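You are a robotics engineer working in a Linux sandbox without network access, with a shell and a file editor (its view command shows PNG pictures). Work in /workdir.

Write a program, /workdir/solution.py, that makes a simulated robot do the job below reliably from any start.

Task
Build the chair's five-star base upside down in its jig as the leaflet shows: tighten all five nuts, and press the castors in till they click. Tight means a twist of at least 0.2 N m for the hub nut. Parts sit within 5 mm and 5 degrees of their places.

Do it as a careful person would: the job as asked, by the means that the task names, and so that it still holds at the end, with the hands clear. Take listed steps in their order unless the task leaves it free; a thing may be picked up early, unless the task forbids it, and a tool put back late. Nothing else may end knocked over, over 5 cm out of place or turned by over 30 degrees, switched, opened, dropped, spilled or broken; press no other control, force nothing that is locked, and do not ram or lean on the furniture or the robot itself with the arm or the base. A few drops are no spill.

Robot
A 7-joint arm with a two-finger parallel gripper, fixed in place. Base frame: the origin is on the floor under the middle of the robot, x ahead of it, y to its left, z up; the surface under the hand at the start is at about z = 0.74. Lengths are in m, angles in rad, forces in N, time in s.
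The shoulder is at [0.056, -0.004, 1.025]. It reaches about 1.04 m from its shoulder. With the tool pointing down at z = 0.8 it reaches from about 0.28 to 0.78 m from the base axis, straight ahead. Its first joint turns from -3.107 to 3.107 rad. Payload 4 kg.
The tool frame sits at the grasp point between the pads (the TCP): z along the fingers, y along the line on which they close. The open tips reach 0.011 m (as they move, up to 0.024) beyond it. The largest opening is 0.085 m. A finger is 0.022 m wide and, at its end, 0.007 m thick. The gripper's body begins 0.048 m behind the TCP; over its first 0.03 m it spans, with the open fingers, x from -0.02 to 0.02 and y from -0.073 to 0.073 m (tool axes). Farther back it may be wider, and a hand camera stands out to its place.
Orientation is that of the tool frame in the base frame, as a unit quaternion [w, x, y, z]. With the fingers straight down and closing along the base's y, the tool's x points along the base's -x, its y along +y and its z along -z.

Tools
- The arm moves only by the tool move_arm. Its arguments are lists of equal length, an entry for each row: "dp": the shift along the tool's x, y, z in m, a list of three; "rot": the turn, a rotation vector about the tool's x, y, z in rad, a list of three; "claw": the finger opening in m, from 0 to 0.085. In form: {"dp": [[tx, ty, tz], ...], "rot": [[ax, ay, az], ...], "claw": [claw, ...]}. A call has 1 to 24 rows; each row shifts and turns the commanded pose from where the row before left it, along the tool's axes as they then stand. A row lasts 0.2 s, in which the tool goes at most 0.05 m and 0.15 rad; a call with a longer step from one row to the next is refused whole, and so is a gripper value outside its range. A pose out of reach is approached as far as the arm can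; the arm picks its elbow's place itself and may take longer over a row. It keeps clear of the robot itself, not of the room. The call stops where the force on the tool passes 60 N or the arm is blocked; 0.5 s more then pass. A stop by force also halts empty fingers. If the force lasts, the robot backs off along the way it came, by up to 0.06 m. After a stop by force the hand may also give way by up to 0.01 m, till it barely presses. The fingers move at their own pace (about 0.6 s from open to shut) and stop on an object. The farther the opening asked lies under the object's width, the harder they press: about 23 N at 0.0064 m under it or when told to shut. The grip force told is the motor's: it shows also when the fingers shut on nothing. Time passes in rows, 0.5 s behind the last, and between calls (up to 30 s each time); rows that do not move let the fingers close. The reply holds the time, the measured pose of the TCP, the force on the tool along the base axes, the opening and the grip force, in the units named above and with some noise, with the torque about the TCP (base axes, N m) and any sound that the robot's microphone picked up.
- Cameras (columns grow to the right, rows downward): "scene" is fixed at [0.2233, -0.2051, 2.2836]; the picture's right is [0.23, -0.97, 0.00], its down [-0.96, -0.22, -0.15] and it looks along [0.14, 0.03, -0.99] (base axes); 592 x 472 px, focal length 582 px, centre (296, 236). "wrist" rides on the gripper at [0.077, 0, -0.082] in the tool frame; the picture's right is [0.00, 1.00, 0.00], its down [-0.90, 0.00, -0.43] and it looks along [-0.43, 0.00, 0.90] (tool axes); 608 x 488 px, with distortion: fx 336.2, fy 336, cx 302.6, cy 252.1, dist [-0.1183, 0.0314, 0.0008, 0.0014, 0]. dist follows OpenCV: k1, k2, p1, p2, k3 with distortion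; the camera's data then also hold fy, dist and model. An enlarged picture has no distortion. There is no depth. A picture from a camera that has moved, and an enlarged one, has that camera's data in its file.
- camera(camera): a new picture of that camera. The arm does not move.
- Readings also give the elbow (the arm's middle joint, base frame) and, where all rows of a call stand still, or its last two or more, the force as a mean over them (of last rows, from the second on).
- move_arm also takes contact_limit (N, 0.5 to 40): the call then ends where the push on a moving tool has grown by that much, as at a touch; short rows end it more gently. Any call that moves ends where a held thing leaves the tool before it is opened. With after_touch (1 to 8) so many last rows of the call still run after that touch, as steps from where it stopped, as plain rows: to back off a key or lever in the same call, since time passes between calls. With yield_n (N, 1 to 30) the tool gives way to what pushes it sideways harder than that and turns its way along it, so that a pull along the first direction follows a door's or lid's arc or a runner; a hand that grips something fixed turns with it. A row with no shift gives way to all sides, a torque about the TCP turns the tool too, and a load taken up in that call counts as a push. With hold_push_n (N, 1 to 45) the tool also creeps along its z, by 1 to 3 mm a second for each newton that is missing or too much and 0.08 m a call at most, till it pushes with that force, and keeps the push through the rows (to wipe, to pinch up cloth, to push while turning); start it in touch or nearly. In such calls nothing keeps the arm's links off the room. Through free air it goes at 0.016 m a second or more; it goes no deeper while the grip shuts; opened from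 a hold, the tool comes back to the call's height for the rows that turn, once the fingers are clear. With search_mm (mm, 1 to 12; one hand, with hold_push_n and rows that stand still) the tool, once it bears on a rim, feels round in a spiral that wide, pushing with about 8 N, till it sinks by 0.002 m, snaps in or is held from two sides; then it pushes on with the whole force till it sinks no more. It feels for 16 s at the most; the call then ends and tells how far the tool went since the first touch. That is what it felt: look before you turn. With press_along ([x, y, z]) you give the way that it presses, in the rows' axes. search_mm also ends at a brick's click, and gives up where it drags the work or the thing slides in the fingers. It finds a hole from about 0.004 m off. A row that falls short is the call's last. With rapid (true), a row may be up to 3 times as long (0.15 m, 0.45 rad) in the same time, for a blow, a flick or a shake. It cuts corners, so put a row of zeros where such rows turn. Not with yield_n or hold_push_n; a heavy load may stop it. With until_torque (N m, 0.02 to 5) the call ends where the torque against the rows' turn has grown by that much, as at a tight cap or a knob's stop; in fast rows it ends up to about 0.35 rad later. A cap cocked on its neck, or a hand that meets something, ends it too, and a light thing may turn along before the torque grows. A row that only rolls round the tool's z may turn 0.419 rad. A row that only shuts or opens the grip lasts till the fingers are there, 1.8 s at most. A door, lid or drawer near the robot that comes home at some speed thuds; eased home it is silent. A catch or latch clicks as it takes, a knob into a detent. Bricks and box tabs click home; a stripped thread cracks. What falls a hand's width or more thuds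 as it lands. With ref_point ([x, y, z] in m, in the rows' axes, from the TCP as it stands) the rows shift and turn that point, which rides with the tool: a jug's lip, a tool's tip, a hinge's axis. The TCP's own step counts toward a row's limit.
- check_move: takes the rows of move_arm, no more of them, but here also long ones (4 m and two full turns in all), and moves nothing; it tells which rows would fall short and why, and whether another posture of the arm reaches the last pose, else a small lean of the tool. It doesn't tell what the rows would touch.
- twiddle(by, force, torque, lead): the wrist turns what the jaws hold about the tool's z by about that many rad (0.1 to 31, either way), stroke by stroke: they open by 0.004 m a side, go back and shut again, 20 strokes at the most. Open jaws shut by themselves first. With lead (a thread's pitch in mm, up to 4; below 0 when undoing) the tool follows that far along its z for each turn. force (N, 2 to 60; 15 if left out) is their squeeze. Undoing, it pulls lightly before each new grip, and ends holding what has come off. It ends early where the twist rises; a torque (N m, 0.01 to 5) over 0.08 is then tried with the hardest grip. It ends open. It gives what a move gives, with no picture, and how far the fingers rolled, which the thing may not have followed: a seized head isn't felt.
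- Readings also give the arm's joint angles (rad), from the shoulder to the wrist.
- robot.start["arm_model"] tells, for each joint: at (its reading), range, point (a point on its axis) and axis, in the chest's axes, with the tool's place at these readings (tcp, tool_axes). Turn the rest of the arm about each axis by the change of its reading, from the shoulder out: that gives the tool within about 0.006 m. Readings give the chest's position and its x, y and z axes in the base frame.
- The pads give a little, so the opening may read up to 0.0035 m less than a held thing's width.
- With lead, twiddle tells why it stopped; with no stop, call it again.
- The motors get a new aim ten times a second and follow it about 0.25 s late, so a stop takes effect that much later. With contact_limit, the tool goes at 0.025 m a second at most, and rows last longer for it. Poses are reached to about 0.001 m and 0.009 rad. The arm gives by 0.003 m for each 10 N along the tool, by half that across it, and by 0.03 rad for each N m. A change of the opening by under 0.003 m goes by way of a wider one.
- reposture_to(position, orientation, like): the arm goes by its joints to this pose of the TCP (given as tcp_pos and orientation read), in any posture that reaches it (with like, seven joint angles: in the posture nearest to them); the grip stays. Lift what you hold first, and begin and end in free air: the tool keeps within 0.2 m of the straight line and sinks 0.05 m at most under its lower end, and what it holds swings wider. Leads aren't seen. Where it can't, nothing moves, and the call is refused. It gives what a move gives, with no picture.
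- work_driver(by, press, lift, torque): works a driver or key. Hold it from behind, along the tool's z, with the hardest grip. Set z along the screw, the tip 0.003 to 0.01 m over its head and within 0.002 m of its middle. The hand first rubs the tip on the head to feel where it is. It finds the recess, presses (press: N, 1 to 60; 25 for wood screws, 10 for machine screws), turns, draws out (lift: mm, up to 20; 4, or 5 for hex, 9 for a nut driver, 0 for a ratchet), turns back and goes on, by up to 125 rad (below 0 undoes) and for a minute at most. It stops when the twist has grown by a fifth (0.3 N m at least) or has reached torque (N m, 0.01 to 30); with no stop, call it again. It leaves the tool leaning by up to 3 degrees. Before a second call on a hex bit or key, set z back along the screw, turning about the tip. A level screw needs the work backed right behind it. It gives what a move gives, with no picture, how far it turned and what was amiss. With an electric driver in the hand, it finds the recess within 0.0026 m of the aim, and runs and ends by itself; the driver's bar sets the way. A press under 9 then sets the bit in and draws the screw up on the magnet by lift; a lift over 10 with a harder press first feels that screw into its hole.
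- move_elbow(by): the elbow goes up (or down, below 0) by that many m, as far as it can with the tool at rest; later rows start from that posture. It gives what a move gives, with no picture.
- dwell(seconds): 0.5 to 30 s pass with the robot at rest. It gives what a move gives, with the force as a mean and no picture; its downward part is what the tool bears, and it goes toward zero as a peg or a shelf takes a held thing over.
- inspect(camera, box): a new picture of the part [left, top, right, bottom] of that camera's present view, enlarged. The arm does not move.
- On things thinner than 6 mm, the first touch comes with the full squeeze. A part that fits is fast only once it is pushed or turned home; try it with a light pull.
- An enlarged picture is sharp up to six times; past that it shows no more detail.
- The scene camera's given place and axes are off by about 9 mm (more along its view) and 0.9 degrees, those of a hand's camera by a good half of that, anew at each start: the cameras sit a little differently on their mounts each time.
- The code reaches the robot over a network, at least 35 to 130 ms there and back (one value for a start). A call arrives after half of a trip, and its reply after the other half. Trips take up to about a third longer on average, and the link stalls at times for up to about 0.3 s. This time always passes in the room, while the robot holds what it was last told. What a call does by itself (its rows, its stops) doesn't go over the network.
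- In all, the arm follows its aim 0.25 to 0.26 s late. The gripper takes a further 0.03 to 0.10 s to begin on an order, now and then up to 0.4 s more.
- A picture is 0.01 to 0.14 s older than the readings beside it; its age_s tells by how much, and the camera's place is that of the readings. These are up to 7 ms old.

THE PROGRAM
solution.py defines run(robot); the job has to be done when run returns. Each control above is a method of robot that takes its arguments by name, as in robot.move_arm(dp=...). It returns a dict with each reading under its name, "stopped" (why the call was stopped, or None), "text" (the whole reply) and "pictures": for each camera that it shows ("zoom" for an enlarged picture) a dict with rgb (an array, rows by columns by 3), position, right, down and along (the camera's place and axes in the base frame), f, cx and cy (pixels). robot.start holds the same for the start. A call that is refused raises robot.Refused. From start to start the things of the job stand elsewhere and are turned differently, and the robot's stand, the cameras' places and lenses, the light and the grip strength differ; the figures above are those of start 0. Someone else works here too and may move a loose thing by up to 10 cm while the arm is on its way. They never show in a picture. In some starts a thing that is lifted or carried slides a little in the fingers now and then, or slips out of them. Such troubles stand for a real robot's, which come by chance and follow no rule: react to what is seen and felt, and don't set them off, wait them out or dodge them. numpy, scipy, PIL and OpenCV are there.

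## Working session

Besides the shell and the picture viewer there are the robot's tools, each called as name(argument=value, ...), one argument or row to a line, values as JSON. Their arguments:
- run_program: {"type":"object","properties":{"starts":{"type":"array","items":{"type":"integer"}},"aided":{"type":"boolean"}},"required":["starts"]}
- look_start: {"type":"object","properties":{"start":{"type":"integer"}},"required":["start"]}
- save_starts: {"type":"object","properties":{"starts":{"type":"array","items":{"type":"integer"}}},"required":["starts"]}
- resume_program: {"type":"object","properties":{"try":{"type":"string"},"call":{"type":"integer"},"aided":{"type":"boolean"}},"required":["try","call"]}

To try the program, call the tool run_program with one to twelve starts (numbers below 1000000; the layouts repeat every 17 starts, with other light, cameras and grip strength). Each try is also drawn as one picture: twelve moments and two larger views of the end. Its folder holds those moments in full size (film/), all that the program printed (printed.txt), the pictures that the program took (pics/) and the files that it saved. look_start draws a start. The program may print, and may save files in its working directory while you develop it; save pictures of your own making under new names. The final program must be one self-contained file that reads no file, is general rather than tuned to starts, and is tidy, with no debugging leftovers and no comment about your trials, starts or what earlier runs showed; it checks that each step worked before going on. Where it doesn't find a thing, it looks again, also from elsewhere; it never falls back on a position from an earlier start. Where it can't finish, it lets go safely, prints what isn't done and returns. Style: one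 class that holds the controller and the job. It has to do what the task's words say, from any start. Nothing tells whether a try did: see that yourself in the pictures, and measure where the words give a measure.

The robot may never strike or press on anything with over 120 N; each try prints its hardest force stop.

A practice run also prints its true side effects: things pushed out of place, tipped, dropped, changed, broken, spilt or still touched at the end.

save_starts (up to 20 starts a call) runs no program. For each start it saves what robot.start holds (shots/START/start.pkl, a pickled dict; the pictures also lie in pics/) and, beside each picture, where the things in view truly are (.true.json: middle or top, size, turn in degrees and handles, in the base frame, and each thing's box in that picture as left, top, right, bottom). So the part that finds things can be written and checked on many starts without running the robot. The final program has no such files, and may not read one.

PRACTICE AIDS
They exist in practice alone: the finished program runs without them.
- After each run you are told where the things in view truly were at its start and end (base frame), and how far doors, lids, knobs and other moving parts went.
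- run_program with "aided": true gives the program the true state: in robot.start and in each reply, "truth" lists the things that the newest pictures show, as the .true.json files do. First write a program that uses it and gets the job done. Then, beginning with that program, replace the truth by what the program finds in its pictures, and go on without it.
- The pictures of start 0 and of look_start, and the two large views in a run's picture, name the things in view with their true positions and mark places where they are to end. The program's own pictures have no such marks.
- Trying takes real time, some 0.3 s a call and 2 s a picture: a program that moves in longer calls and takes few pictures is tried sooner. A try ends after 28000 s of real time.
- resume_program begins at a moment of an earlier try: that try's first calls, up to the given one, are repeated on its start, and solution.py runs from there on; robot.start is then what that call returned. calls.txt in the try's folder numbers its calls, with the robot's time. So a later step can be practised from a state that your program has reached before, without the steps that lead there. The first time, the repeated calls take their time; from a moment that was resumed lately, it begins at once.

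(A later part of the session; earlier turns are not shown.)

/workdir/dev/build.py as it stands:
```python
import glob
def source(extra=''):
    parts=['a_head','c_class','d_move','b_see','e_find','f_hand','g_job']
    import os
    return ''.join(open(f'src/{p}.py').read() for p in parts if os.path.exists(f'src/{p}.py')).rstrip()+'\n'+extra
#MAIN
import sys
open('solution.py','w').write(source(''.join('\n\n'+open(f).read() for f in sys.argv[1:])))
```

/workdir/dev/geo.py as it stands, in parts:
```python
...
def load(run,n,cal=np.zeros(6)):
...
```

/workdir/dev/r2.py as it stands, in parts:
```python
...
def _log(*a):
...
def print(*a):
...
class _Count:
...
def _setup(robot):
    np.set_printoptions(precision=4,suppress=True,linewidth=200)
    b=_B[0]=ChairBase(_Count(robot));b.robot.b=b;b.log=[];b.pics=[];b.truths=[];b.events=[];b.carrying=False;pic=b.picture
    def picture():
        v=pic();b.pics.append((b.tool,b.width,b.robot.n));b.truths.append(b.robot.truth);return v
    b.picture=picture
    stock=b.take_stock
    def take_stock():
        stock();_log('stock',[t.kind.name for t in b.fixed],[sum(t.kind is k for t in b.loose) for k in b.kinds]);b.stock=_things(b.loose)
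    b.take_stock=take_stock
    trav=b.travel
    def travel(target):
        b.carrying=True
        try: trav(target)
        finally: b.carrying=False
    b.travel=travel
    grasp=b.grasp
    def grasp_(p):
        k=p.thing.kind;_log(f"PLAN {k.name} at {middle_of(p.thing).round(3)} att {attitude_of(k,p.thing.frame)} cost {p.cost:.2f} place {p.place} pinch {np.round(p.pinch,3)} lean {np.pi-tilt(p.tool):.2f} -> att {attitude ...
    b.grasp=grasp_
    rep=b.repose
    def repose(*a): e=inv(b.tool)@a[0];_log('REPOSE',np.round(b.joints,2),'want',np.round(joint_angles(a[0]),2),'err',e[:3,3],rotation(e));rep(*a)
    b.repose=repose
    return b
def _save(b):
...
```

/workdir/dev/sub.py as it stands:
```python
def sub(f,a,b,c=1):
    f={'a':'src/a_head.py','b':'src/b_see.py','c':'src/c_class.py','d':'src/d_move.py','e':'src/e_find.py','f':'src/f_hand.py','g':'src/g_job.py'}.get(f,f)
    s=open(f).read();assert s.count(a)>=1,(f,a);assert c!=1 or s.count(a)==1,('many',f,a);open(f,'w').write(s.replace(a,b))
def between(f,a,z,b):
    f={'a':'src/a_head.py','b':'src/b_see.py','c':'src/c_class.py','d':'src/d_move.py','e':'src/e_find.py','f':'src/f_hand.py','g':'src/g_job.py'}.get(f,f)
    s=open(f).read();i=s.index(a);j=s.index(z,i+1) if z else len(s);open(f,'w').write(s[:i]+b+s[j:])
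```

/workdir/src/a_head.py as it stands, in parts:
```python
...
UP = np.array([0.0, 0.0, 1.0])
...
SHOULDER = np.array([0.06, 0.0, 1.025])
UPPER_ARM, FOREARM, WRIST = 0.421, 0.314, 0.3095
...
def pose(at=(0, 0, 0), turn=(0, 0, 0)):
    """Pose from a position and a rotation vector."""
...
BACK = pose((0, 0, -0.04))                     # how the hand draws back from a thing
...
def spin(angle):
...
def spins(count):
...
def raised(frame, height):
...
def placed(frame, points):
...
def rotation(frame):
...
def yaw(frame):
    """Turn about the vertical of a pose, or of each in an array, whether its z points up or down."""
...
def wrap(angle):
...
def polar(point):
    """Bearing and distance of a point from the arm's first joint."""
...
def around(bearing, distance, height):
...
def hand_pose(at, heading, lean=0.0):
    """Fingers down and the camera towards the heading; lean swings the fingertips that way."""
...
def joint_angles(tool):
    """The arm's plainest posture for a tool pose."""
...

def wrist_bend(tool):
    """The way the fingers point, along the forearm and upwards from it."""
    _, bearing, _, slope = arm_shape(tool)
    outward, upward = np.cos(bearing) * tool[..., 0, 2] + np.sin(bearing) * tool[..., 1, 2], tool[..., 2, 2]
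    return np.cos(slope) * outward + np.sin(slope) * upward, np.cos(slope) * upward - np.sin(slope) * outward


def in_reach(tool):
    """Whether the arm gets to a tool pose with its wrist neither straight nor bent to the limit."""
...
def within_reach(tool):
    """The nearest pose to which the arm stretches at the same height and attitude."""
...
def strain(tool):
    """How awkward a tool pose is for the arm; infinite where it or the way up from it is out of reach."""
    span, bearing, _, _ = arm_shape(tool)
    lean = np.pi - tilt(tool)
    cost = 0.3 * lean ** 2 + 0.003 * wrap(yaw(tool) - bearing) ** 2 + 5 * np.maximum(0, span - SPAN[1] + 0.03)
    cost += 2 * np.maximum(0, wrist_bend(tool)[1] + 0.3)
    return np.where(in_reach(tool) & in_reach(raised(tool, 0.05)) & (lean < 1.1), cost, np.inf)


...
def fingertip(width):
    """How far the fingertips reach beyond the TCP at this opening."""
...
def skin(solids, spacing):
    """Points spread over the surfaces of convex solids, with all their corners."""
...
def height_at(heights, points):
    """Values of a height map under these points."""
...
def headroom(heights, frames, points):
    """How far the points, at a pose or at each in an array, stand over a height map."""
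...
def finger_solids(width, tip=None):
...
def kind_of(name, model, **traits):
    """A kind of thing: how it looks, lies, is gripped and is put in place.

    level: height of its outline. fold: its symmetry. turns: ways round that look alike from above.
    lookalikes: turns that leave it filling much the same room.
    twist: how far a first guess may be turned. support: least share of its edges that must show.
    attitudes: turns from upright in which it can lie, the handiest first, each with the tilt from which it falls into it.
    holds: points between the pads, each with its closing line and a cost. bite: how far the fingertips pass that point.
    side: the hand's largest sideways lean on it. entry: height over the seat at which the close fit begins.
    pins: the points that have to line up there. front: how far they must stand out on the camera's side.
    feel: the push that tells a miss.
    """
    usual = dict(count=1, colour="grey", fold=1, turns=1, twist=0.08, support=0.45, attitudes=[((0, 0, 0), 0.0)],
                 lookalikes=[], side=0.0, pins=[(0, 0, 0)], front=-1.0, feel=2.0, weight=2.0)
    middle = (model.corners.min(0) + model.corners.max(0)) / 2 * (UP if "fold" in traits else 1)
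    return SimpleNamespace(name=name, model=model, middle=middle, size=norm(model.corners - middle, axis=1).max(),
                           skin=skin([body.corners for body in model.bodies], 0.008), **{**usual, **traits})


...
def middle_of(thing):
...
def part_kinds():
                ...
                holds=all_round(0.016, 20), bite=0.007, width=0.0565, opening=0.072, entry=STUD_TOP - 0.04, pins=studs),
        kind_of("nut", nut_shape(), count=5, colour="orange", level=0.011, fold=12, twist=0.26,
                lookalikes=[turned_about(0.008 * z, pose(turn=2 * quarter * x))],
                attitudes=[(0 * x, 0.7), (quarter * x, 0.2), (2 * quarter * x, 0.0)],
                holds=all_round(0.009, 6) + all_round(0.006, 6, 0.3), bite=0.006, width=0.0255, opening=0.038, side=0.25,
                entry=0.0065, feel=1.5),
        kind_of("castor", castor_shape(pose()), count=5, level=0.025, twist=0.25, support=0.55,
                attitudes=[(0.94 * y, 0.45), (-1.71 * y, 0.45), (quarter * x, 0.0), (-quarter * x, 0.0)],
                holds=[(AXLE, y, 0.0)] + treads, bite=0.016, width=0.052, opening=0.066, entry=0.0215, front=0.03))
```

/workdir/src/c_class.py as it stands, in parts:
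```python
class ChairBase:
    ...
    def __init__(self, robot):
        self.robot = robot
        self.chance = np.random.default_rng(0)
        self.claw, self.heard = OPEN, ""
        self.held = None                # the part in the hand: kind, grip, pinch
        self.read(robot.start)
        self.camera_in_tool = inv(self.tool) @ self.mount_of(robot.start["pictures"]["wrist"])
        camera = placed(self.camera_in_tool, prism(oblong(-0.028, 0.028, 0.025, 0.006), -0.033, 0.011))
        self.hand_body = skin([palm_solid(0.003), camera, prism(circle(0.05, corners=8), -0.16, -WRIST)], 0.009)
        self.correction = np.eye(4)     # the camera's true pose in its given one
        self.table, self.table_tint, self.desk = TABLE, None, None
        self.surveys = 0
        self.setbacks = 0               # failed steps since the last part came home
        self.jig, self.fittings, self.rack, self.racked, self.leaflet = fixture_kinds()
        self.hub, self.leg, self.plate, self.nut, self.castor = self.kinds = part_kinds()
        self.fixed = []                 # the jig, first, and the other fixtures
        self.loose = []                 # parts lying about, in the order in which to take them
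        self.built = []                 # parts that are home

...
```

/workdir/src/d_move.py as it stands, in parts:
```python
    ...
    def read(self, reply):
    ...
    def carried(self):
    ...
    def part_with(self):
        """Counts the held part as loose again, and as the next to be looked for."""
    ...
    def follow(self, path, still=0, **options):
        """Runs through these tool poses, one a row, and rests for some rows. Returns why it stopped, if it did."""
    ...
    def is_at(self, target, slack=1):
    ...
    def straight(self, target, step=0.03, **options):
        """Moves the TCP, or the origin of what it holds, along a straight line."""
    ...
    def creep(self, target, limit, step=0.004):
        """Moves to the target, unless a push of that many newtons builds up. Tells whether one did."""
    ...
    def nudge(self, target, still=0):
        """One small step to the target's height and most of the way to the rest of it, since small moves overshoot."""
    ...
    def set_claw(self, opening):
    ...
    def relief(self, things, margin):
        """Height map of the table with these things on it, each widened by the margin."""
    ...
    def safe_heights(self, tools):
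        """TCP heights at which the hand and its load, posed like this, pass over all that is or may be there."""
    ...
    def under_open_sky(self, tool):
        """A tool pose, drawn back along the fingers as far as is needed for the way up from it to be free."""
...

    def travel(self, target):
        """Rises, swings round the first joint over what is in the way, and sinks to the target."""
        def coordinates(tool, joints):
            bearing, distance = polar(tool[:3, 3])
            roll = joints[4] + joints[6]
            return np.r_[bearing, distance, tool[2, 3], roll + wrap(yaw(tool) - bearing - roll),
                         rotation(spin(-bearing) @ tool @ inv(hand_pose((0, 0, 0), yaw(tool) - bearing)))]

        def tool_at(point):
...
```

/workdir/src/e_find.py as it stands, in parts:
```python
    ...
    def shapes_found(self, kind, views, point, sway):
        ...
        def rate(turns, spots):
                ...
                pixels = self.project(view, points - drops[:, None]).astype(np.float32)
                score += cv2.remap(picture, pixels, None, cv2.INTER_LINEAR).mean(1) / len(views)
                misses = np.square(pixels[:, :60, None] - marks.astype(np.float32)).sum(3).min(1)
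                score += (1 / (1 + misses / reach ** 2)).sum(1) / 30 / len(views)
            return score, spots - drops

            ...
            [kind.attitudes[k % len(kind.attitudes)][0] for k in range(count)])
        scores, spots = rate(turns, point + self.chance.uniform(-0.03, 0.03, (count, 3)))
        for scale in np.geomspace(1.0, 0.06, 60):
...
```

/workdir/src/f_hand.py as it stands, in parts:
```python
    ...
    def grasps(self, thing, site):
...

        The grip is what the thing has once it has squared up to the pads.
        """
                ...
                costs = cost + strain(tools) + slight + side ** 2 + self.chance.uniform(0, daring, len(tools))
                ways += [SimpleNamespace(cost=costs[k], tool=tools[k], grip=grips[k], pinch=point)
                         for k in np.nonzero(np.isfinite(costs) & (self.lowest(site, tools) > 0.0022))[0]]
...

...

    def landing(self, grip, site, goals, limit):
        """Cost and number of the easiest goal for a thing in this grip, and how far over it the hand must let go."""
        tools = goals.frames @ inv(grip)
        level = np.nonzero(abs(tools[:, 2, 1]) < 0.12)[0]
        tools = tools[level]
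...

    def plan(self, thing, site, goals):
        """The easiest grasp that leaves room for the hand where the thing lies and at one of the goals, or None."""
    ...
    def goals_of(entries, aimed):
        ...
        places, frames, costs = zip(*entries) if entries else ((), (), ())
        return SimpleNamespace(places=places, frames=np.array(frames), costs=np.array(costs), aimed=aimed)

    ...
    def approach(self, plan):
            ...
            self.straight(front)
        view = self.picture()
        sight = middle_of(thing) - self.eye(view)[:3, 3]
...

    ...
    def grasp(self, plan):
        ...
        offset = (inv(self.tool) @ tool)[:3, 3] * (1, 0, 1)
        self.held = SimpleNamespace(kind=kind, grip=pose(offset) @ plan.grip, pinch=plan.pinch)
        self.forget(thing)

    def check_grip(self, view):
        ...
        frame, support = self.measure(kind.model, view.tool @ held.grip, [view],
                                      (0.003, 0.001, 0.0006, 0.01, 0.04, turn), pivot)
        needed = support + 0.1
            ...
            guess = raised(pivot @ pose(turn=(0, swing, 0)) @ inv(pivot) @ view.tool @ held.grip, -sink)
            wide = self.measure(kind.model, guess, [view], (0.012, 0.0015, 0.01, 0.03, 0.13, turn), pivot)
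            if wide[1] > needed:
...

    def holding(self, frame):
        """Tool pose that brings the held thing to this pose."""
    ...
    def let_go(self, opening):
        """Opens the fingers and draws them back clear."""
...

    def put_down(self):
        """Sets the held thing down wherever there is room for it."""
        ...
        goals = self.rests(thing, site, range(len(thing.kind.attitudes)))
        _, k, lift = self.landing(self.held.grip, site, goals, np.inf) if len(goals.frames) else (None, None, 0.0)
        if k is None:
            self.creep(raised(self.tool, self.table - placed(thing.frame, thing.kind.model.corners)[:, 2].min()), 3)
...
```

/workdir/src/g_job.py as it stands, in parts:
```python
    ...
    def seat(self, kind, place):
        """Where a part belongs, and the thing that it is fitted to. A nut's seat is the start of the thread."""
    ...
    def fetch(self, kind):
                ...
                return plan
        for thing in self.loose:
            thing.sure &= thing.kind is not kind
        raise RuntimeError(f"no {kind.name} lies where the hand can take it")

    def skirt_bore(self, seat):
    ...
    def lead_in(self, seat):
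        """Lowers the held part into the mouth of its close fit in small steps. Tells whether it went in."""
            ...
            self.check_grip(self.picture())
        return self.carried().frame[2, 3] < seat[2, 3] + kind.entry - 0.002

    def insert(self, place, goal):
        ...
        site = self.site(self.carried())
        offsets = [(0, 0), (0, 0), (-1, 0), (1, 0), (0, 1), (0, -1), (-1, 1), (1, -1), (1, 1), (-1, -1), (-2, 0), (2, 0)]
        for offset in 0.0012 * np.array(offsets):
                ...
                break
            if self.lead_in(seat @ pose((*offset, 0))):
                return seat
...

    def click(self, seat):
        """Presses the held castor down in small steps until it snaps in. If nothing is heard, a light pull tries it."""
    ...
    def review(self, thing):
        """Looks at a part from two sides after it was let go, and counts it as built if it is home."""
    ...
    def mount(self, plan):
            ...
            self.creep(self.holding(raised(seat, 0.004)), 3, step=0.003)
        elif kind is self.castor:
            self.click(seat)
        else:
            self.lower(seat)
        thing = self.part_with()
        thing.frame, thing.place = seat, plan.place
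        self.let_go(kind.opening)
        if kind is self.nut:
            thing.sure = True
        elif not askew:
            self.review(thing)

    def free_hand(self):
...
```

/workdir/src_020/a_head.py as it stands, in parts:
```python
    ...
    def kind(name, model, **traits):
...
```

View /workdir/dev/v.png

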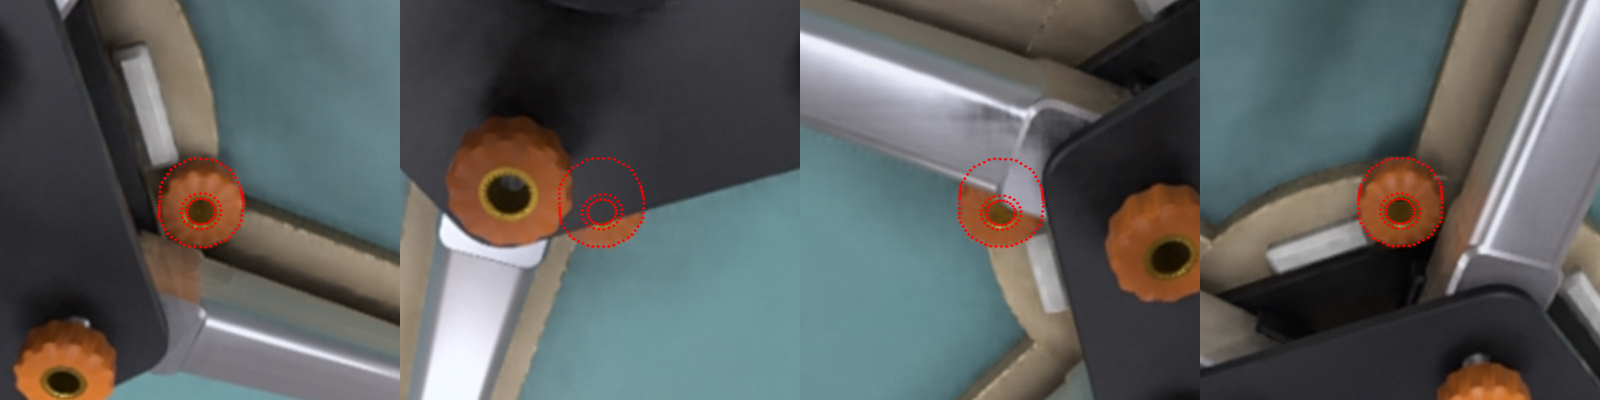

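```bash
cd /workdir && cp -r src src_024 && python3 - <<'E'
exec(open('dev/sub.py').read())
# kinematics
sub('a','''def wrist_bend(tool):''','''def tool_pose(joints):
    """Where the tool stands at these joint angles."""
    tool = pose(SHOULDER, joints[0] * UP)
    for bend, length, roll in zip(joints[1::2], (UPPER_ARM, FOREARM, WRIST), joints[2::2]):
        tool = tool @ pose(turn=(0, bend, 0)) @ pose(length * UP, -roll * UP)
    return tool @ spin(np.pi)


def wrist_bend(tool):''')
sub('a','''    return np.where(in_reach(tool) & in_reach(raised(tool, 0.05)) & (lean < 1.1), cost, np.inf)''',
'''    room_to_rise = in_reach(raised(tool, 0.05)) & (wrist_bend(raised(tool @ BACK @ BACK, 0.04))[0] > np.cos(2.0))
    return np.where(in_reach(tool) & room_to_rise & (lean < 1.1), cost, np.inf)''')
between('d','    def travel(self, target):',None,'''    def route(self, target):
        """Tool poses that rise, swing round the first joint over what is in the way, and sink to the target.

        For the swing the hand gives up as much of its lean as keeps the wrist from straightening or bending too far.
        """
        def coordinates(tool, joints):
            bearing, distance = polar(tool[:3, 3])
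            roll = joints[4] + joints[6]
            return np.r_[bearing, distance, tool[2, 3], roll + wrap(yaw(tool) - bearing - roll),
                         rotation(spin(-bearing) @ tool @ inv(hand_pose((0, 0, 0), yaw(tool) - bearing)))]

        def tools_at(points):
            return np.array([within_reach(pose(around(*point[:3]), point[0] * UP) @ pose(turn=point[4:])
                                          @ hand_pose((0, 0, 0), point[3])) for point in points])

        def line(one, other):
            return np.linspace(one, other, int(norm((other - one) * [200, 200, 200, 50, 50, 50, 50])) + 2)

        start, end = coordinates(self.tool, self.joints), coordinates(target, joint_angles(target))
        if abs(end[3]) > 2.9 and abs(end[3] - start[3]) > np.pi and abs(start[3]) > 2:
            end[3] -= 2 * np.pi * np.sign(end[3])
        for lean in np.linspace(1, 0, 4):
            kept = np.array([1, 1, 1, 1, lean, lean, lean])
            first, last = line(start, start * kept), line(end * kept, end)
            flight = np.vstack([first, line(first[-1], last[0]), last])
            needed = np.maximum(flight[:, 2], self.safe_heights(tools_at(flight)))
            flight[:, 2] = (needed - 0.002 * abs(np.subtract.outer(*[np.arange(len(flight))] * 2))).max(1)
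            along, upward = wrist_bend(tools_at(flight[len(first):-len(last)]))
            if along.min() > np.cos(1.95) and abs(upward).min() > 0.15:
                break
        step, path = 0.027 if self.held else 0.039, [self.tool]
        for stretch in (line(start, flight[0]), flight, line(flight[-1], end)):
            for tool in tools_at(stretch):
                row = inv(path[-1]) @ tool
                if norm(row[:3, 3]) > step or norm(rotation(row)) > 0.115:
                    path.append(tool)
            path.append(tool)
        return path[1:]

    def travel(self, target):
        """Takes the route to the target; where the arm's posture can't follow it, once more from the plainest one."""
        for again in (False, True):
            if again or self.joints[5] < 0 and abs(self.joints[4]) > 1.7:
                self.untangle()
            elif abs(self.joints[2]) > 0.8:
                self.read(self.robot.move_elbow(by=0.2))
            path = self.route(target)
            stopped = self.follow(path)
            if not stopped and not self.is_at(path[-1]) and self.is_at(path[-1], slack=3):
                stopped = self.straight(path[-1])
            if self.is_at(path[-1]):
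                return
            if norm(self.force) > 15:
                raise RuntimeError(f"the arm was stopped on its way: {stopped}")
        raise RuntimeError("the arm fell short")

    def untangle(self):
        """Takes the hand well over the table, and then the arm by its joints, in stages, into its plainest posture."""
        self.straight(within_reach(raised(self.tool, max(0.0, self.table + 0.25 - self.tool[2, 3]))))
        bearing, height = polar(self.tool[:3, 3])[0], self.tool[2, 3]
        plain = joint_angles(hand_pose(around(bearing, 0.42, self.table + 0.33), bearing))
        for joints in np.linspace(self.joints, plain, 2 + int(abs(np.subtract(self.joints, plain)[:6]).max() / 0.7))[1:]:
            tool = tool_pose(joints)
            tool[2, 3] = max(tool[2, 3], min(height, self.table + 0.25))
            x, y, z, w = Rotation.from_matrix(tool[:3, :3]).as_quat()
            try:
                self.read(self.robot.reposture_to(position=tool[:3, 3].tolist(), orientation=[w, x, y, z],
                                                  like=joints.tolist()))
            except self.robot.Refused as reason:
                print(f"a change of posture was refused: {reason}")

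''')
# roll of a thing taken with a side lean
sub('f','''ways += [SimpleNamespace(cost=costs[k], tool=tools[k], grip=grips[k], pinch=point)''','''ways += [SimpleNamespace(cost=costs[k], tool=tools[k], grip=grips[k], pinch=point, cant=abs(side))''')
sub('f','''        The grip is what the thing has once it has squared up to the pads.''','''        The grip is what the thing has if it squares up to the pads; else it stays turned from that by up to the cant.''')
sub('f','''grip=pose(offset) @ plan.grip, pinch=plan.pinch)''','''grip=pose(offset) @ plan.grip, pinch=plan.pinch, cant=plan.cant)''')
sub('c','kind, grip, pinch','kind, grip, pinch, cant')
sub('f','(0.003, 0.001, 0.0006, 0.01, 0.04, turn), pivot)','(0.003, 0.001, 0.0006, 0.01 + held.cant, 0.04, turn), pivot)')
sub('f','(0.012, 0.0015, 0.01, 0.03, 0.13, turn), pivot)','(0.012, 0.0015, 0.01, 0.03 + held.cant, 0.13, turn), pivot)')
sub('f','''    def landing(self, grip, site, goals, limit):''','''    def landing(self, grip, site, goals, limit=np.inf, cant=0.0):''')
sub('f','abs(tools[:, 2, 1]) < 0.12)','abs(tools[:, 2, 1]) < 0.12 + cant)')
sub('f','''        _, k, lift = self.landing(self.held.grip, site, goals, np.inf) if len(goals.frames) else (None, None, 0.0)
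''','''        _, k, lift = self.landing(self.held.grip, site, goals, cant=self.held.cant)
''')
sub('f','frames=np.array(frames), costs','frames=np.reshape(frames, (-1, 4, 4)), costs')
# insertion
sub('a','''    feel: the push that tells a miss.''','''    feel: the push that tells a miss. slack: how far off its aim it still finds its way in.''')
sub('a','feel=2.0, weight=2.0)','feel=2.0, slack=0.0012, weight=2.0)')
sub('a','opening=0.066, entry=0.0215, front=0.03))','opening=0.066, entry=0.0215, front=0.03,\n                slack=0.002))')
sub('g','''        return self.carried().frame[2, 3] < seat[2, 3] + kind.entry - 0.002
''','''        return self.carried().frame[2, 3] < seat[2, 3] + kind.entry - 0.0028
''')
between('g','        offsets = [(0, 0), (0, 0)','            view = self.picture()','''        offsets = [np.zeros(3)] * 2 + [turn[:3, 0] for turn in spins(6)] + [1.8 * turn[:3, 1] for turn in spins(6)]
        for offset in kind.slack * np.array(offsets):
''')
between('g','            if self.lead_in(seat @ pose((*offset, 0))):','    def click(','''            if self.lead_in(seat @ pose(offset)) and (kind is self.castor or self.lower(seat)):
                return seat
            self.straight(raised(self.tool, seat[2, 3] + kind.entry + 0.02 - self.carried().frame[2, 3]), step=0.01)
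        raise RuntimeError(f"the {kind.name} did not go in")

    def lower(self, seat):
        """Lowers the held part until its seat bears it. Tells whether it got that far."""
        if not self.creep(self.holding(raised(seat, 0.002)), 5) or self.carried().frame[2, 3] < seat[2, 3] + 0.004:
            self.nudge(self.holding(raised(seat, -0.0003)), still=3)
        self.note("low", self.held.kind, self.tool @ self.held.grip, seat, self.force[2])
        return self.carried().frame[2, 3] < seat[2, 3] + 0.0025

''')
sub('g','''        elif kind is self.castor:
            self.click(seat)
        else:
            self.lower(seat)
        thing = self.part_with()
        thing.frame, thing.place = seat, plan.place
        self.let_go(kind.opening)
        if kind is self.nut:
            thing.sure = True
        elif not askew:
            self.review(thing)
''','''        elif kind is self.castor:
            self.click(seat)
        thing = self.part_with()
        thing.frame, thing.place = seat, plan.place
        self.let_go(kind.opening)
        thing.sure = askew or kind is self.nut
        if not thing.sure:
            self.review(thing)
''')
# drag
sub('g','''        for thing in self.loose:
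            thing.sure &= thing.kind is not kind
        raise RuntimeError(f"no {kind.name} lies where the hand can take it")
''','''        thing = next(thing for thing in self.loose if thing.kind is kind)
        if plan is None and thing.place is None:
            self.drag(thing)
        thing.sure = False
        raise RuntimeError(f"no {kind.name} lay where the hand could take it")
''')
sub('f','''    def put_down(self):''','''    def drag(self, thing):
        """Presses the shut fingertips on a thing that leaves them no room to grip it, and draws it into the open."""
        site, points, top = self.site(thing), placed(thing.frame, thing.kind.skin), middle_of(thing)
        top[2] = height_at(self.relief([thing], 0.004), top)
        room = ndimage.distance_transform_edt(site.tight < points[:, 2].min() + 0.004)
        shift = max((0.035 * turn[:3, 0] for turn in spins(24)),
                    key=lambda way: height_at(room, np.linspace(top, top + way, 8)).mean())
        hand = np.vstack([self.hand_body, skin(finger_solids(0.0), 0.003)])
        leans = product(np.linspace(-0.45, 0.45, 7), repeat=2)
        tools = np.array([pose(top, (*lean, 0)) @ turn @ hand_pose((0, 0, 0), 0.0) @ pose(-fingertip(0.0) * UP)
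                          for lean, turn in product(leans, spins(16))])
        costs = strain(tools) + self.chance.uniform(0, 0.05, len(tools))
        for heights, cost in ((site.roomy, 1.0), (site.tight, np.inf)):
            for moved in (tools, tools @ BACK, pose(shift / 2) @ tools, pose(shift) @ tools):
                costs[headroom(heights, moved, hand) < 0.001] += cost
        if np.isfinite(costs.min()):
            tool, thing.sure = tools[costs.argmin()], False
            self.set_claw(0.0)
            self.travel(self.under_open_sky(tool @ BACK))
            self.creep(tool @ pose(-0.008 * UP), 3, step=0.01)
            if self.creep(raised(tool, -0.004), 4, step=0.001):
                self.creep(pose(shift) @ self.tool, 15, step=0.004)
            thing.frame = pose(shift) @ thing.frame
            self.let_go(0.0)

    def put_down(self):''')
# any start rotation
sub('e','''        scores, spots = rate(turns, point''','''        if sway:
            turns[::3] = Rotation.from_quat(self.chance.normal(size=(count // 3, 4)))
        scores, spots = rate(turns, point''')
sub('dev/r2.py','''    rep=b.repose
    def repose(*a): e=inv(b.tool)@a[0];_log('REPOSE',np.round(b.joints,2),'want',np.round(joint_angles(a[0]),2),'err',e[:3,3],rotation(e));rep(*a)
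    b.repose=repose
''','''    rep=b.untangle
    def untangle(): _log('UNTANGLE',np.round(b.joints,2),b.tool[:3,3]);rep();_log('   ->',np.round(b.joints,2))
    b.untangle=untangle
    dr=b.drag
    def drag(t): _log('DRAG',t.kind.name,middle_of(t).round(3));dr(t);_log('   dragged',middle_of(t).round(3),b.force)
    b.drag=drag
''')
E
cat > dev/t28.py <<'E'
exec(open('dev/off.py').read())
st=pickle.load(open('runs/024_start10/state.pkl','rb'))
E=[]
for n,k,t,p,q,j,F,w,kw,text in st['trace']:
    if p is None: continue
    T=pose(p,Rotation.from_quat([*q[1:],q[0]]).as_rotvec());e=inv(T)@tool_pose(j);E.append((norm(e[:3,3]),norm(rotation(e)),j[2]))
E=np.array(E);print(E.max(0),E.mean(0))
E
python3 dev/t28.py; grep -n "locate" runs/024_start10/log.txt | cut -c1-220; grep -n "locate" runs/024_start9/log.txt | cut -c1-220; cat dev/t20.py
```

```text
[0.0224 0.0047 0.986 ] [ 0.0073  0.0019 -0.2606]
86:  482.5 #285 locate  castor d [ 13.3 -68.5 -13.7] r [-0.895  0.762  1.94 ] 0.69 w 0.0851 at [ 0.55  -0.599  0.762] tilt 56 yaw 123 att 0 TRUTH [0.33, -0.607, 0.791] 3 -5.0
138:  708.6 #412 locate  castor d [ 0.9 58.9 -8.6] r [ 1.302 -1.32   1.125] 0.72 w 0.0848 at [ 0.37  -0.37   0.767] tilt 98 yaw -91 att 1 TRUTH [0.37, -0.37, 0.766] 98 -91.0
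142:  792.9 #450 locate  castor d [ 45.5  -1.4 -10.2] r [-0.027 -1.722 -0.021] 0.72 w 0.0853 at [ 0.404 -0.279  0.767] tilt 99 yaw 178 att 1 TRUTH [0.404, -0.279, 0.766] 98 178.0
147:  878.1 #485 locate  castor d [ -0.1 -45.9  -9.5] r [-1.314 -1.319 -1.128] 0.72 w 0.0852 at [ 0.408 -0.269  0.767] tilt 99 yaw 90 att 1 TRUTH [0.408, -0.268, 0.766] 98 90.0
152:  954.9 #520 locate  castor d [ 13.3 -59.5  -8.1] r [-1.188 -1.395 -1.025] 0.74 w 0.0854 at [ 0.394 -0.283  0.767] tilt 98 yaw 99 att 1 TRUTH [0.394, -0.282, 0.766] 98 99.0
82:  489.9 #303 locate  castor d [2.2 0.5 0.5] r [ 1.263 -1.122 -1.122] 0.11 w 0.0854 at [ 0.568 -0.813  0.766] tilt 90 yaw -83 att 2 TRUTH [0.478, -0.592, 0.788] 161 -105.0
83:  519.2 #311 locate  castor d [ -3.9 -10.  -10.2] r [ 2.214 -0.323  1.925] 0.1 w 0.0854 at [ 0.347 -0.811  0.766] tilt 98 yaw -17 att 1 TRUTH [0.33, -0.607, 0.791] 3 -5.0
84:  554.6 #319 locate  castor d [58.2  8.3 -7.4] r [ 0.391 -1.661 -2.135] 0.27 w 0.0854 at [ 0.485 -0.616  0.77 ] tilt 75 yaw -150 att 2 TRUTH [0.478, -0.592, 0.788] 161 -105.0
85:  612.9 #339 locate  castor d [59.3 69.6 -1.6] r [-0.502 -1.736  1.855] 0.29 w 0.0854 at [ 0.488 -0.584  0.77 ] tilt 84 yaw 137 att 3 TRUTH [0.478, -0.592, 0.788] 161 -105.0
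86:  643.3 #347 locate  castor d [ 89.6  -3.6 -10.4] r [ 0.329 -1.687  0.286] 0.11 w 0.0854 at [ 0.516 -0.815  0.766] tilt 98 yaw -158 att 1 TRUTH [0.478, -0.592, 0.788] 161 -105.0
87:  699.5 #366 locate  castor d [ -2.3 -84.8   0.5] r [-1.57   0.054 -0.054] 0.13 w 0.0854 at [1.078 0.151 0.766] tilt 90 yaw -4 att 3 TRUTH [0.33, -0.367, 0.791] 3 -5.0
88:  731.4 #374 locate  castor d [58.  12.1 -1.8] r [ 0.9   -1.529 -1.501] 0.15 w 0.0854 at [0.375 0.509 0.766] tilt 89 yaw -112 att 2 TRUTH [0.33, -0.367, 0.791] 3 -5.0
133:  952.2 #497 locate  castor d [-35.8  49.2  -8.4] r [ 1.765 -0.956  1.513] 0.68 w 0.0849 at [ 0.362 -0.312  0.767] tilt 99 yaw -57 att 1 TRUTH [0.362, -0.311, 0.766] 98 -57.0
138: 1033.0 #536 locate  castor d [-23.2  40.1 -11. ] r [ 1.721 -0.998  1.483] 0.72 w 0.0854 at [ 0.409 -0.27   0.767] tilt 99 yaw -60 att 1 TRUTH [0.409, -0.27, 0.766] 98 -60.0
212: 1306.7 #742 locate  castor d [-17.5  -6.5 -43.5] r [-0.01   0.041  0.354] 0.78 w 0.0854 at [ 0.329 -0.36   0.792] tilt 2 yaw 20 att 0 TRUTH [0.329, -0.359, 0.791] 3 20.0
217: 1382.2 #782 locate  castor d [ 61.4 -10.5  -8.5] r [-0.175 -1.717 -0.148] 0.68 w 0.0852 at [ 0.392 -0.495  0.767] tilt 99 yaw 168 att 1 TRUTH [0.392, -0.494, 0.766] 98 168.0
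228: 1467.4 #820 locate  castor d [-40.2  18.1 -25.6] r [ 1.415 -0.294  2.399] 0.71 w 0.0854 at [ 0.306 -0.152  0.832] tilt 61 yaw 157 att 1 TRUTH [0.319, -0.157, 0.822] 0 -23.0
# t20.py out run:event ...   identify on locate events
exec(open('dev/off.py').read())
out=sys.argv[1];ims=[]
for a in sys.argv[2:]:
    run,k=a.split(':');b,V,st=replay(run);e=st['events'][int(k)]
    b.built=restore(b,e['built']);b.dbg=1;b.loose=restore(b,e['loose']);K={k.name:k for k in b.kinds};kind=K[e['kind']]
    views=V[e['pics'][0]:e['pics'][1]];p=e['point'];t=time.time()
    tr=[t for i in range(*e['pics']) for t in (st['truths'][i] or []) if kind.name in t['name']]
    for _ in range(int(os.environ.get("N",1))):
        if os.environ.get('KEEP'): F,s=e['frame'],0
        else: F,s=b.identify(kind,views,p)
        m=placed(F,kind.middle)
        T=min(tr,key=lambda t:norm(np.array(t['centre'])-m)) if tr else None
        print(a,m,round(float(np.degrees(tilt(F)))),round(float(np.degrees(yaw(F)))),'att',attitude_of(kind,F),'sup',round(float(s),2),round(time.time()-t,1),T and (T['centre'],T.get('tilt'),T.get('yaw')))
    r=int(max(50,kind.size*1300))
    for v in views: ims.append(cv2.resize(crop(b,v,[(kind.model,F)],m,r),(480,480)))
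cv2.imwrite(out,mont(ims,4,1))
```

```bash
cd /workdir && export OMP_NUM_THREADS=1 OPENBLAS_NUM_THREADS=1 && N=2 python3 dev/t20.py dev/v.png 024_start9:2 024_start9:3 024_start9:11; sed -n 136,165p runs/024_start10/log.txt | cut -c1-200; cat dev/t16.py
```

```text
[(2, 0.26, -1026), (2, 0.27, -1018), (2, 0.24, -1047)]
024_start9:2 [ 0.4821 -0.6171  0.7701] 74 -153 att 2 sup 0.27 18.5 ([0.478, -0.592, 0.788], 161, -105.0)
[(2, 0.27, -1020), (2, 0.26, -1029), (3, 0.25, -1037)]
024_start9:2 [ 0.4807 -0.6141  0.7688] 66 -151 att 2 sup 0.27 37.0 ([0.478, -0.592, 0.788], 161, -105.0)
[(0, 0.61, -567), (1, 0.64, -573), (2, 0.29, -833)]
024_start9:3 [ 0.4807 -0.5842  0.7651] 61 -105 att 0 sup 0.61 16.5 ([0.478, -0.592, 0.788], 161, -105.0)
[(2, 0.29, -835), (3, 0.31, -847), (2, 0.25, -868)]
024_start9:3 [ 0.483  -0.5854  0.7727] 93 -30 att 2 sup 0.29 33.0 ([0.478, -0.592, 0.788], 161, -105.0)
[(0, 0.76, -307), (1, 0.71, -309), (1, 0.72, -315)]
024_start9:11 [ 0.3202 -0.1584  0.8234] 7 157 att 0 sup 0.76 22.3 ([0.319, -0.157, 0.822], 0, -23.0)
[(1, 0.75, -306), (0, 0.73, -312), (1, 0.35, -753)]
024_start9:11 [ 0.3084 -0.1535  0.8285] 49 157 att 1 sup 0.75 43.8 ([0.319, -0.157, 0.822], 0, -23.0)
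  678.9 #396   move_arm: heard None stopped the held thing left the tool (injected) F [0.5, -0.6, 0.2] at [0.4334, -0.4691, 0.8733] q [-0.883, 0.775, -0.038, 1.276, 0.117, 1.009, 0.45]
  678.9 #396 PRINT castor: the castor slipped out of the fingers
  708.6 #412 locate  castor d [ 0.9 58.9 -8.6] r [ 1.302 -1.32   1.125] 0.72 w 0.0848 at [ 0.37  -0.37   0.767] tilt 98 yaw -91 att 1 TRUTH [0.37, -0.37, 0.766] 98 -91.0
  740.9 #415 pick    castor d [-0.2 -0.2  0. ] r [ 0.005  0.    -0.001] 0.72 w 0.0660 
  740.9 #415 PLAN castor at [ 0.37  -0.37   0.767] att 1 cost 1.17 place None pinch [ 0.019 -0.018  0.063] lean 0.18 -> att 1 at [ 0.408 -0.27   0.765] lean 0.18
  757.3 #428 grip    castor d [ 1.9  0.1 13.4] r [-0.001  0.097  0.027] 0.47 w 0.0500 
  792.9 #450 locate  castor d [ 45.5  -1.4 -10.2] r [-0.027 -1.722 -0.021] 0.72 w 0.0853 at [ 0.404 -0.279  0.767] tilt 99 yaw 178 att 1 TRUTH [0.404, -0.279, 0.766] 98 178.0
  828.0 #454 pick    castor d [-0.1  0.   0. ] r [ 0.004 -0.    -0.001] 0.57 w 0.0666 
  828.0 #454 PLAN castor at [ 0.404 -0.279  0.767] att 1 cost 0.00 place None pinch [0.019 0.    0.063] lean 0.00 -> att 1 at [ 0.408 -0.27   0.765] lean 0.01
  840.0 #462 grip    castor d [0.7 0.3 0.3] r [ 0.002  0.011 -0.003] 0.69 w 0.0522 
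  847.3 #468   move_arm: heard None stopped stopped in row 4: the force on the tool changed by as much as was asked; the commanded pose now lies on the row's line, as far along as the tool got F [-0.7
  878.1 #485 locate  castor d [ -0.1 -45.9  -9.5] r [-1.314 -1.319 -1.128] 0.72 w 0.0852 at [ 0.408 -0.269  0.767] tilt 99 yaw 90 att 1 TRUTH [0.408, -0.268, 0.766] 98 90.0
  903.3 #488 pick    castor d [-0.2 -0.3  0. ] r [-0.002  0.     0.   ] 0.69 w 0.0663 
  903.3 #488 PLAN castor at [ 0.408 -0.269  0.767] att 1 cost 0.65 place 1 pinch [0.019 0.    0.063] lean 0.66 -> att 0 at [0.485 0.122 0.82 ] lean 1.06
  924.2 #504   move_arm: heard None stopped the held thing left the tool (injected) F [0.3, 0.6, 0.6] at [0.4621, -0.1509, 0.8522] q [0.119, 0.653, -0.033, 2.007, 1.037, 0.922, -1.569]
  924.2 #504 PRINT castor: the castor slipped out of the fingers
  954.9 #520 locate  castor d [ 13.3 -59.5  -8.1] r [-1.188 -1.395 -1.025] 0.74 w 0.0854 at [ 0.394 -0.283  0.767] tilt 98 yaw 99 att 1 TRUTH [0.394, -0.282, 0.766] 98 99.0
  980.0 #523 pick    castor d [-0.7 -0.   0. ] r [-0.007  0.     0.001] 0.67 w 0.0663 
  980.0 #523 PLAN castor at [ 0.394 -0.283  0.767] att 1 cost 1.15 place 1 pinch [0.019 0.    0.063] lean 0.66 -> att 0 at [0.485 0.122 0.82 ] lean 1.06
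 1007.2 #541 REPOSE [ 0.18  1.19 -1.06  1.66 -1.77 -2.05  3.06] want [0.85 0.89 0.   1.62 0.86 1.43 0.54] err [ 0.0148 -0.0012 -0.0415] [-0.0551 -0.0493 -0.302 ]
 1008.0 #543 PRINT castor: the arm can't get there: it found no way there; nothing moved
 1010.7 #545 REPOSE [ 0.13  1.18 -1.14  1.69 -1.75 -2.05  3.06] want [-0.07  0.94  0.    1.45 -0.81  0.99  2.18] err [0.1149 0.1044 0.0267] [0.2797 1.546  0.0847]
 1011.5 #547 PRINT castor: the arm can't get there: it found no way there; nothing moved
 1014.1 #549 REPOSE [ 0.08  1.19 -1.22  1.7  -1.73 -2.05  3.06] want [-0.07  0.94  0.    1.45 -0.81  0.99  2.18] err [0.1143 0.0992 0.0358] [0.2824 1.4793 0.0742]
 1014.8 #551 PRINT castor: the arm can't get there: it found no way there; nothing moved
 1017.3 #553 REPOSE [ 0.04  1.18 -1.29  1.71 -1.72 -2.05  3.06] want [-0.07  0.94  0.    1.45 -0.81  0.99  2.18] err [0.1165 0.0946 0.0472] [0.2852 1.4162 0.0639]
 1018.1 #555 PRINT castor: the arm can't get there: it found no way there; nothing moved
 1021.1 #557 REPOSE [-0.    1.18 -1.36  1.73 -1.71 -2.05  3.06] want [-0.07  0.94  0.    1.45 -0.81  0.99  2.18] err [0.1181 0.0897 0.0604] [0.2942 1.3551 0.0591]
 1022.0 #559 PRINT castor: the arm can't get there: it found no way there; nothing moved
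 1024.6 #561 REPOSE [-0.04  1.2  -1.44  1.75 -1.69 -2.05  3.06] want [-0.07  0.94  0.    1.45 -0.81  0.99  2.18] err [0.113  0.087  0.0681] [0.2924 1.2902 0.0524]
exec(open('dev/off.py').read())
def desc(p):
    if p is None: return None
    g=p.goal@inv(p.grip)
    return f"cost {p.cost:.2f} place {p.place} pinch {np.round(p.pinch,3)} tool tilt {np.pi-tilt(p.tool):.2f} -> goal att {attitude_of(p.thing.kind,p.goal)} at {placed(p.goal,p.thing.kind.middle).round(3)} tool tilt {np.pi-tilt(g):.2f} grip at {p.grip[:3,3].round(3)}"
def fall(b,kind,frame):
    turn=kind.attitudes[attitude_of(kind,frame)][0];m=placed(frame,kind.middle)
    c=[spin(a)@pose(turn=turn)@s for a in np.arange(0,6.283,.02) for s in spins(kind.fold)]
    R=min(c,key=lambda R:norm(R[:3,:3]-frame[:3,:3]));F=pose(m)@R@pose(-kind.middle)
    return raised(F,b.table-placed(F,kind.model.corners)[:,2].min())
def sim(b,thing,verbose=True):
    kind=thing.kind
    for step in range(6):
        t=time.time();p=b.next_move(thing)
        if verbose: print('     ',kind.name,middle_of(thing).round(3),'att',attitude_of(kind,thing.frame),desc(p),f'{time.time()-t:.1f}s')
        if p is None: return None
        if p.place is None: thing.frame=fall(b,kind,p.goal)
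        elif kind is b.castor and thing.place is None and norm(rotation(inv(p.goal)@b.seat(kind,p.place)[0]))>.1: thing.frame=raised(p.goal,.002);thing.place=p.place
        else:
            b.forget(thing);b.count_as_built(kind,p.goal,p.place);return step+1
    return -1
def setup(n):
    run=f'020_start{n}';b,V,st=replay(run);f=f'dev/stock_{run}.pkl'
    b.fixed=restore(b,pickle.load(open(f'dev/fixed_{run}.pkl','rb')))
    if not os.path.exists(f):
        views=V[:5];b.loose+=[thing_of(b.castor,x.frame@RACKED) for x in b.spot(b.racked,views)]
        for kind in b.kinds[:-1]: b.loose+=b.spot(kind,views)
        b.loose.sort(key=lambda thing: -polar(middle_of(thing))[1]);pickle.dump([(x.kind.name,x.frame) for x in b.loose],open(f,'wb'))
    b.loose=restore(b,pickle.load(open(f,'rb')));return b
#MAIN
for n in sys.argv[1:]:
    b=setup(n);print(n)
    for kind in b.kinds:
        for thing in [t for t in b.loose if t.kind is kind]: sim(b,thing)
```

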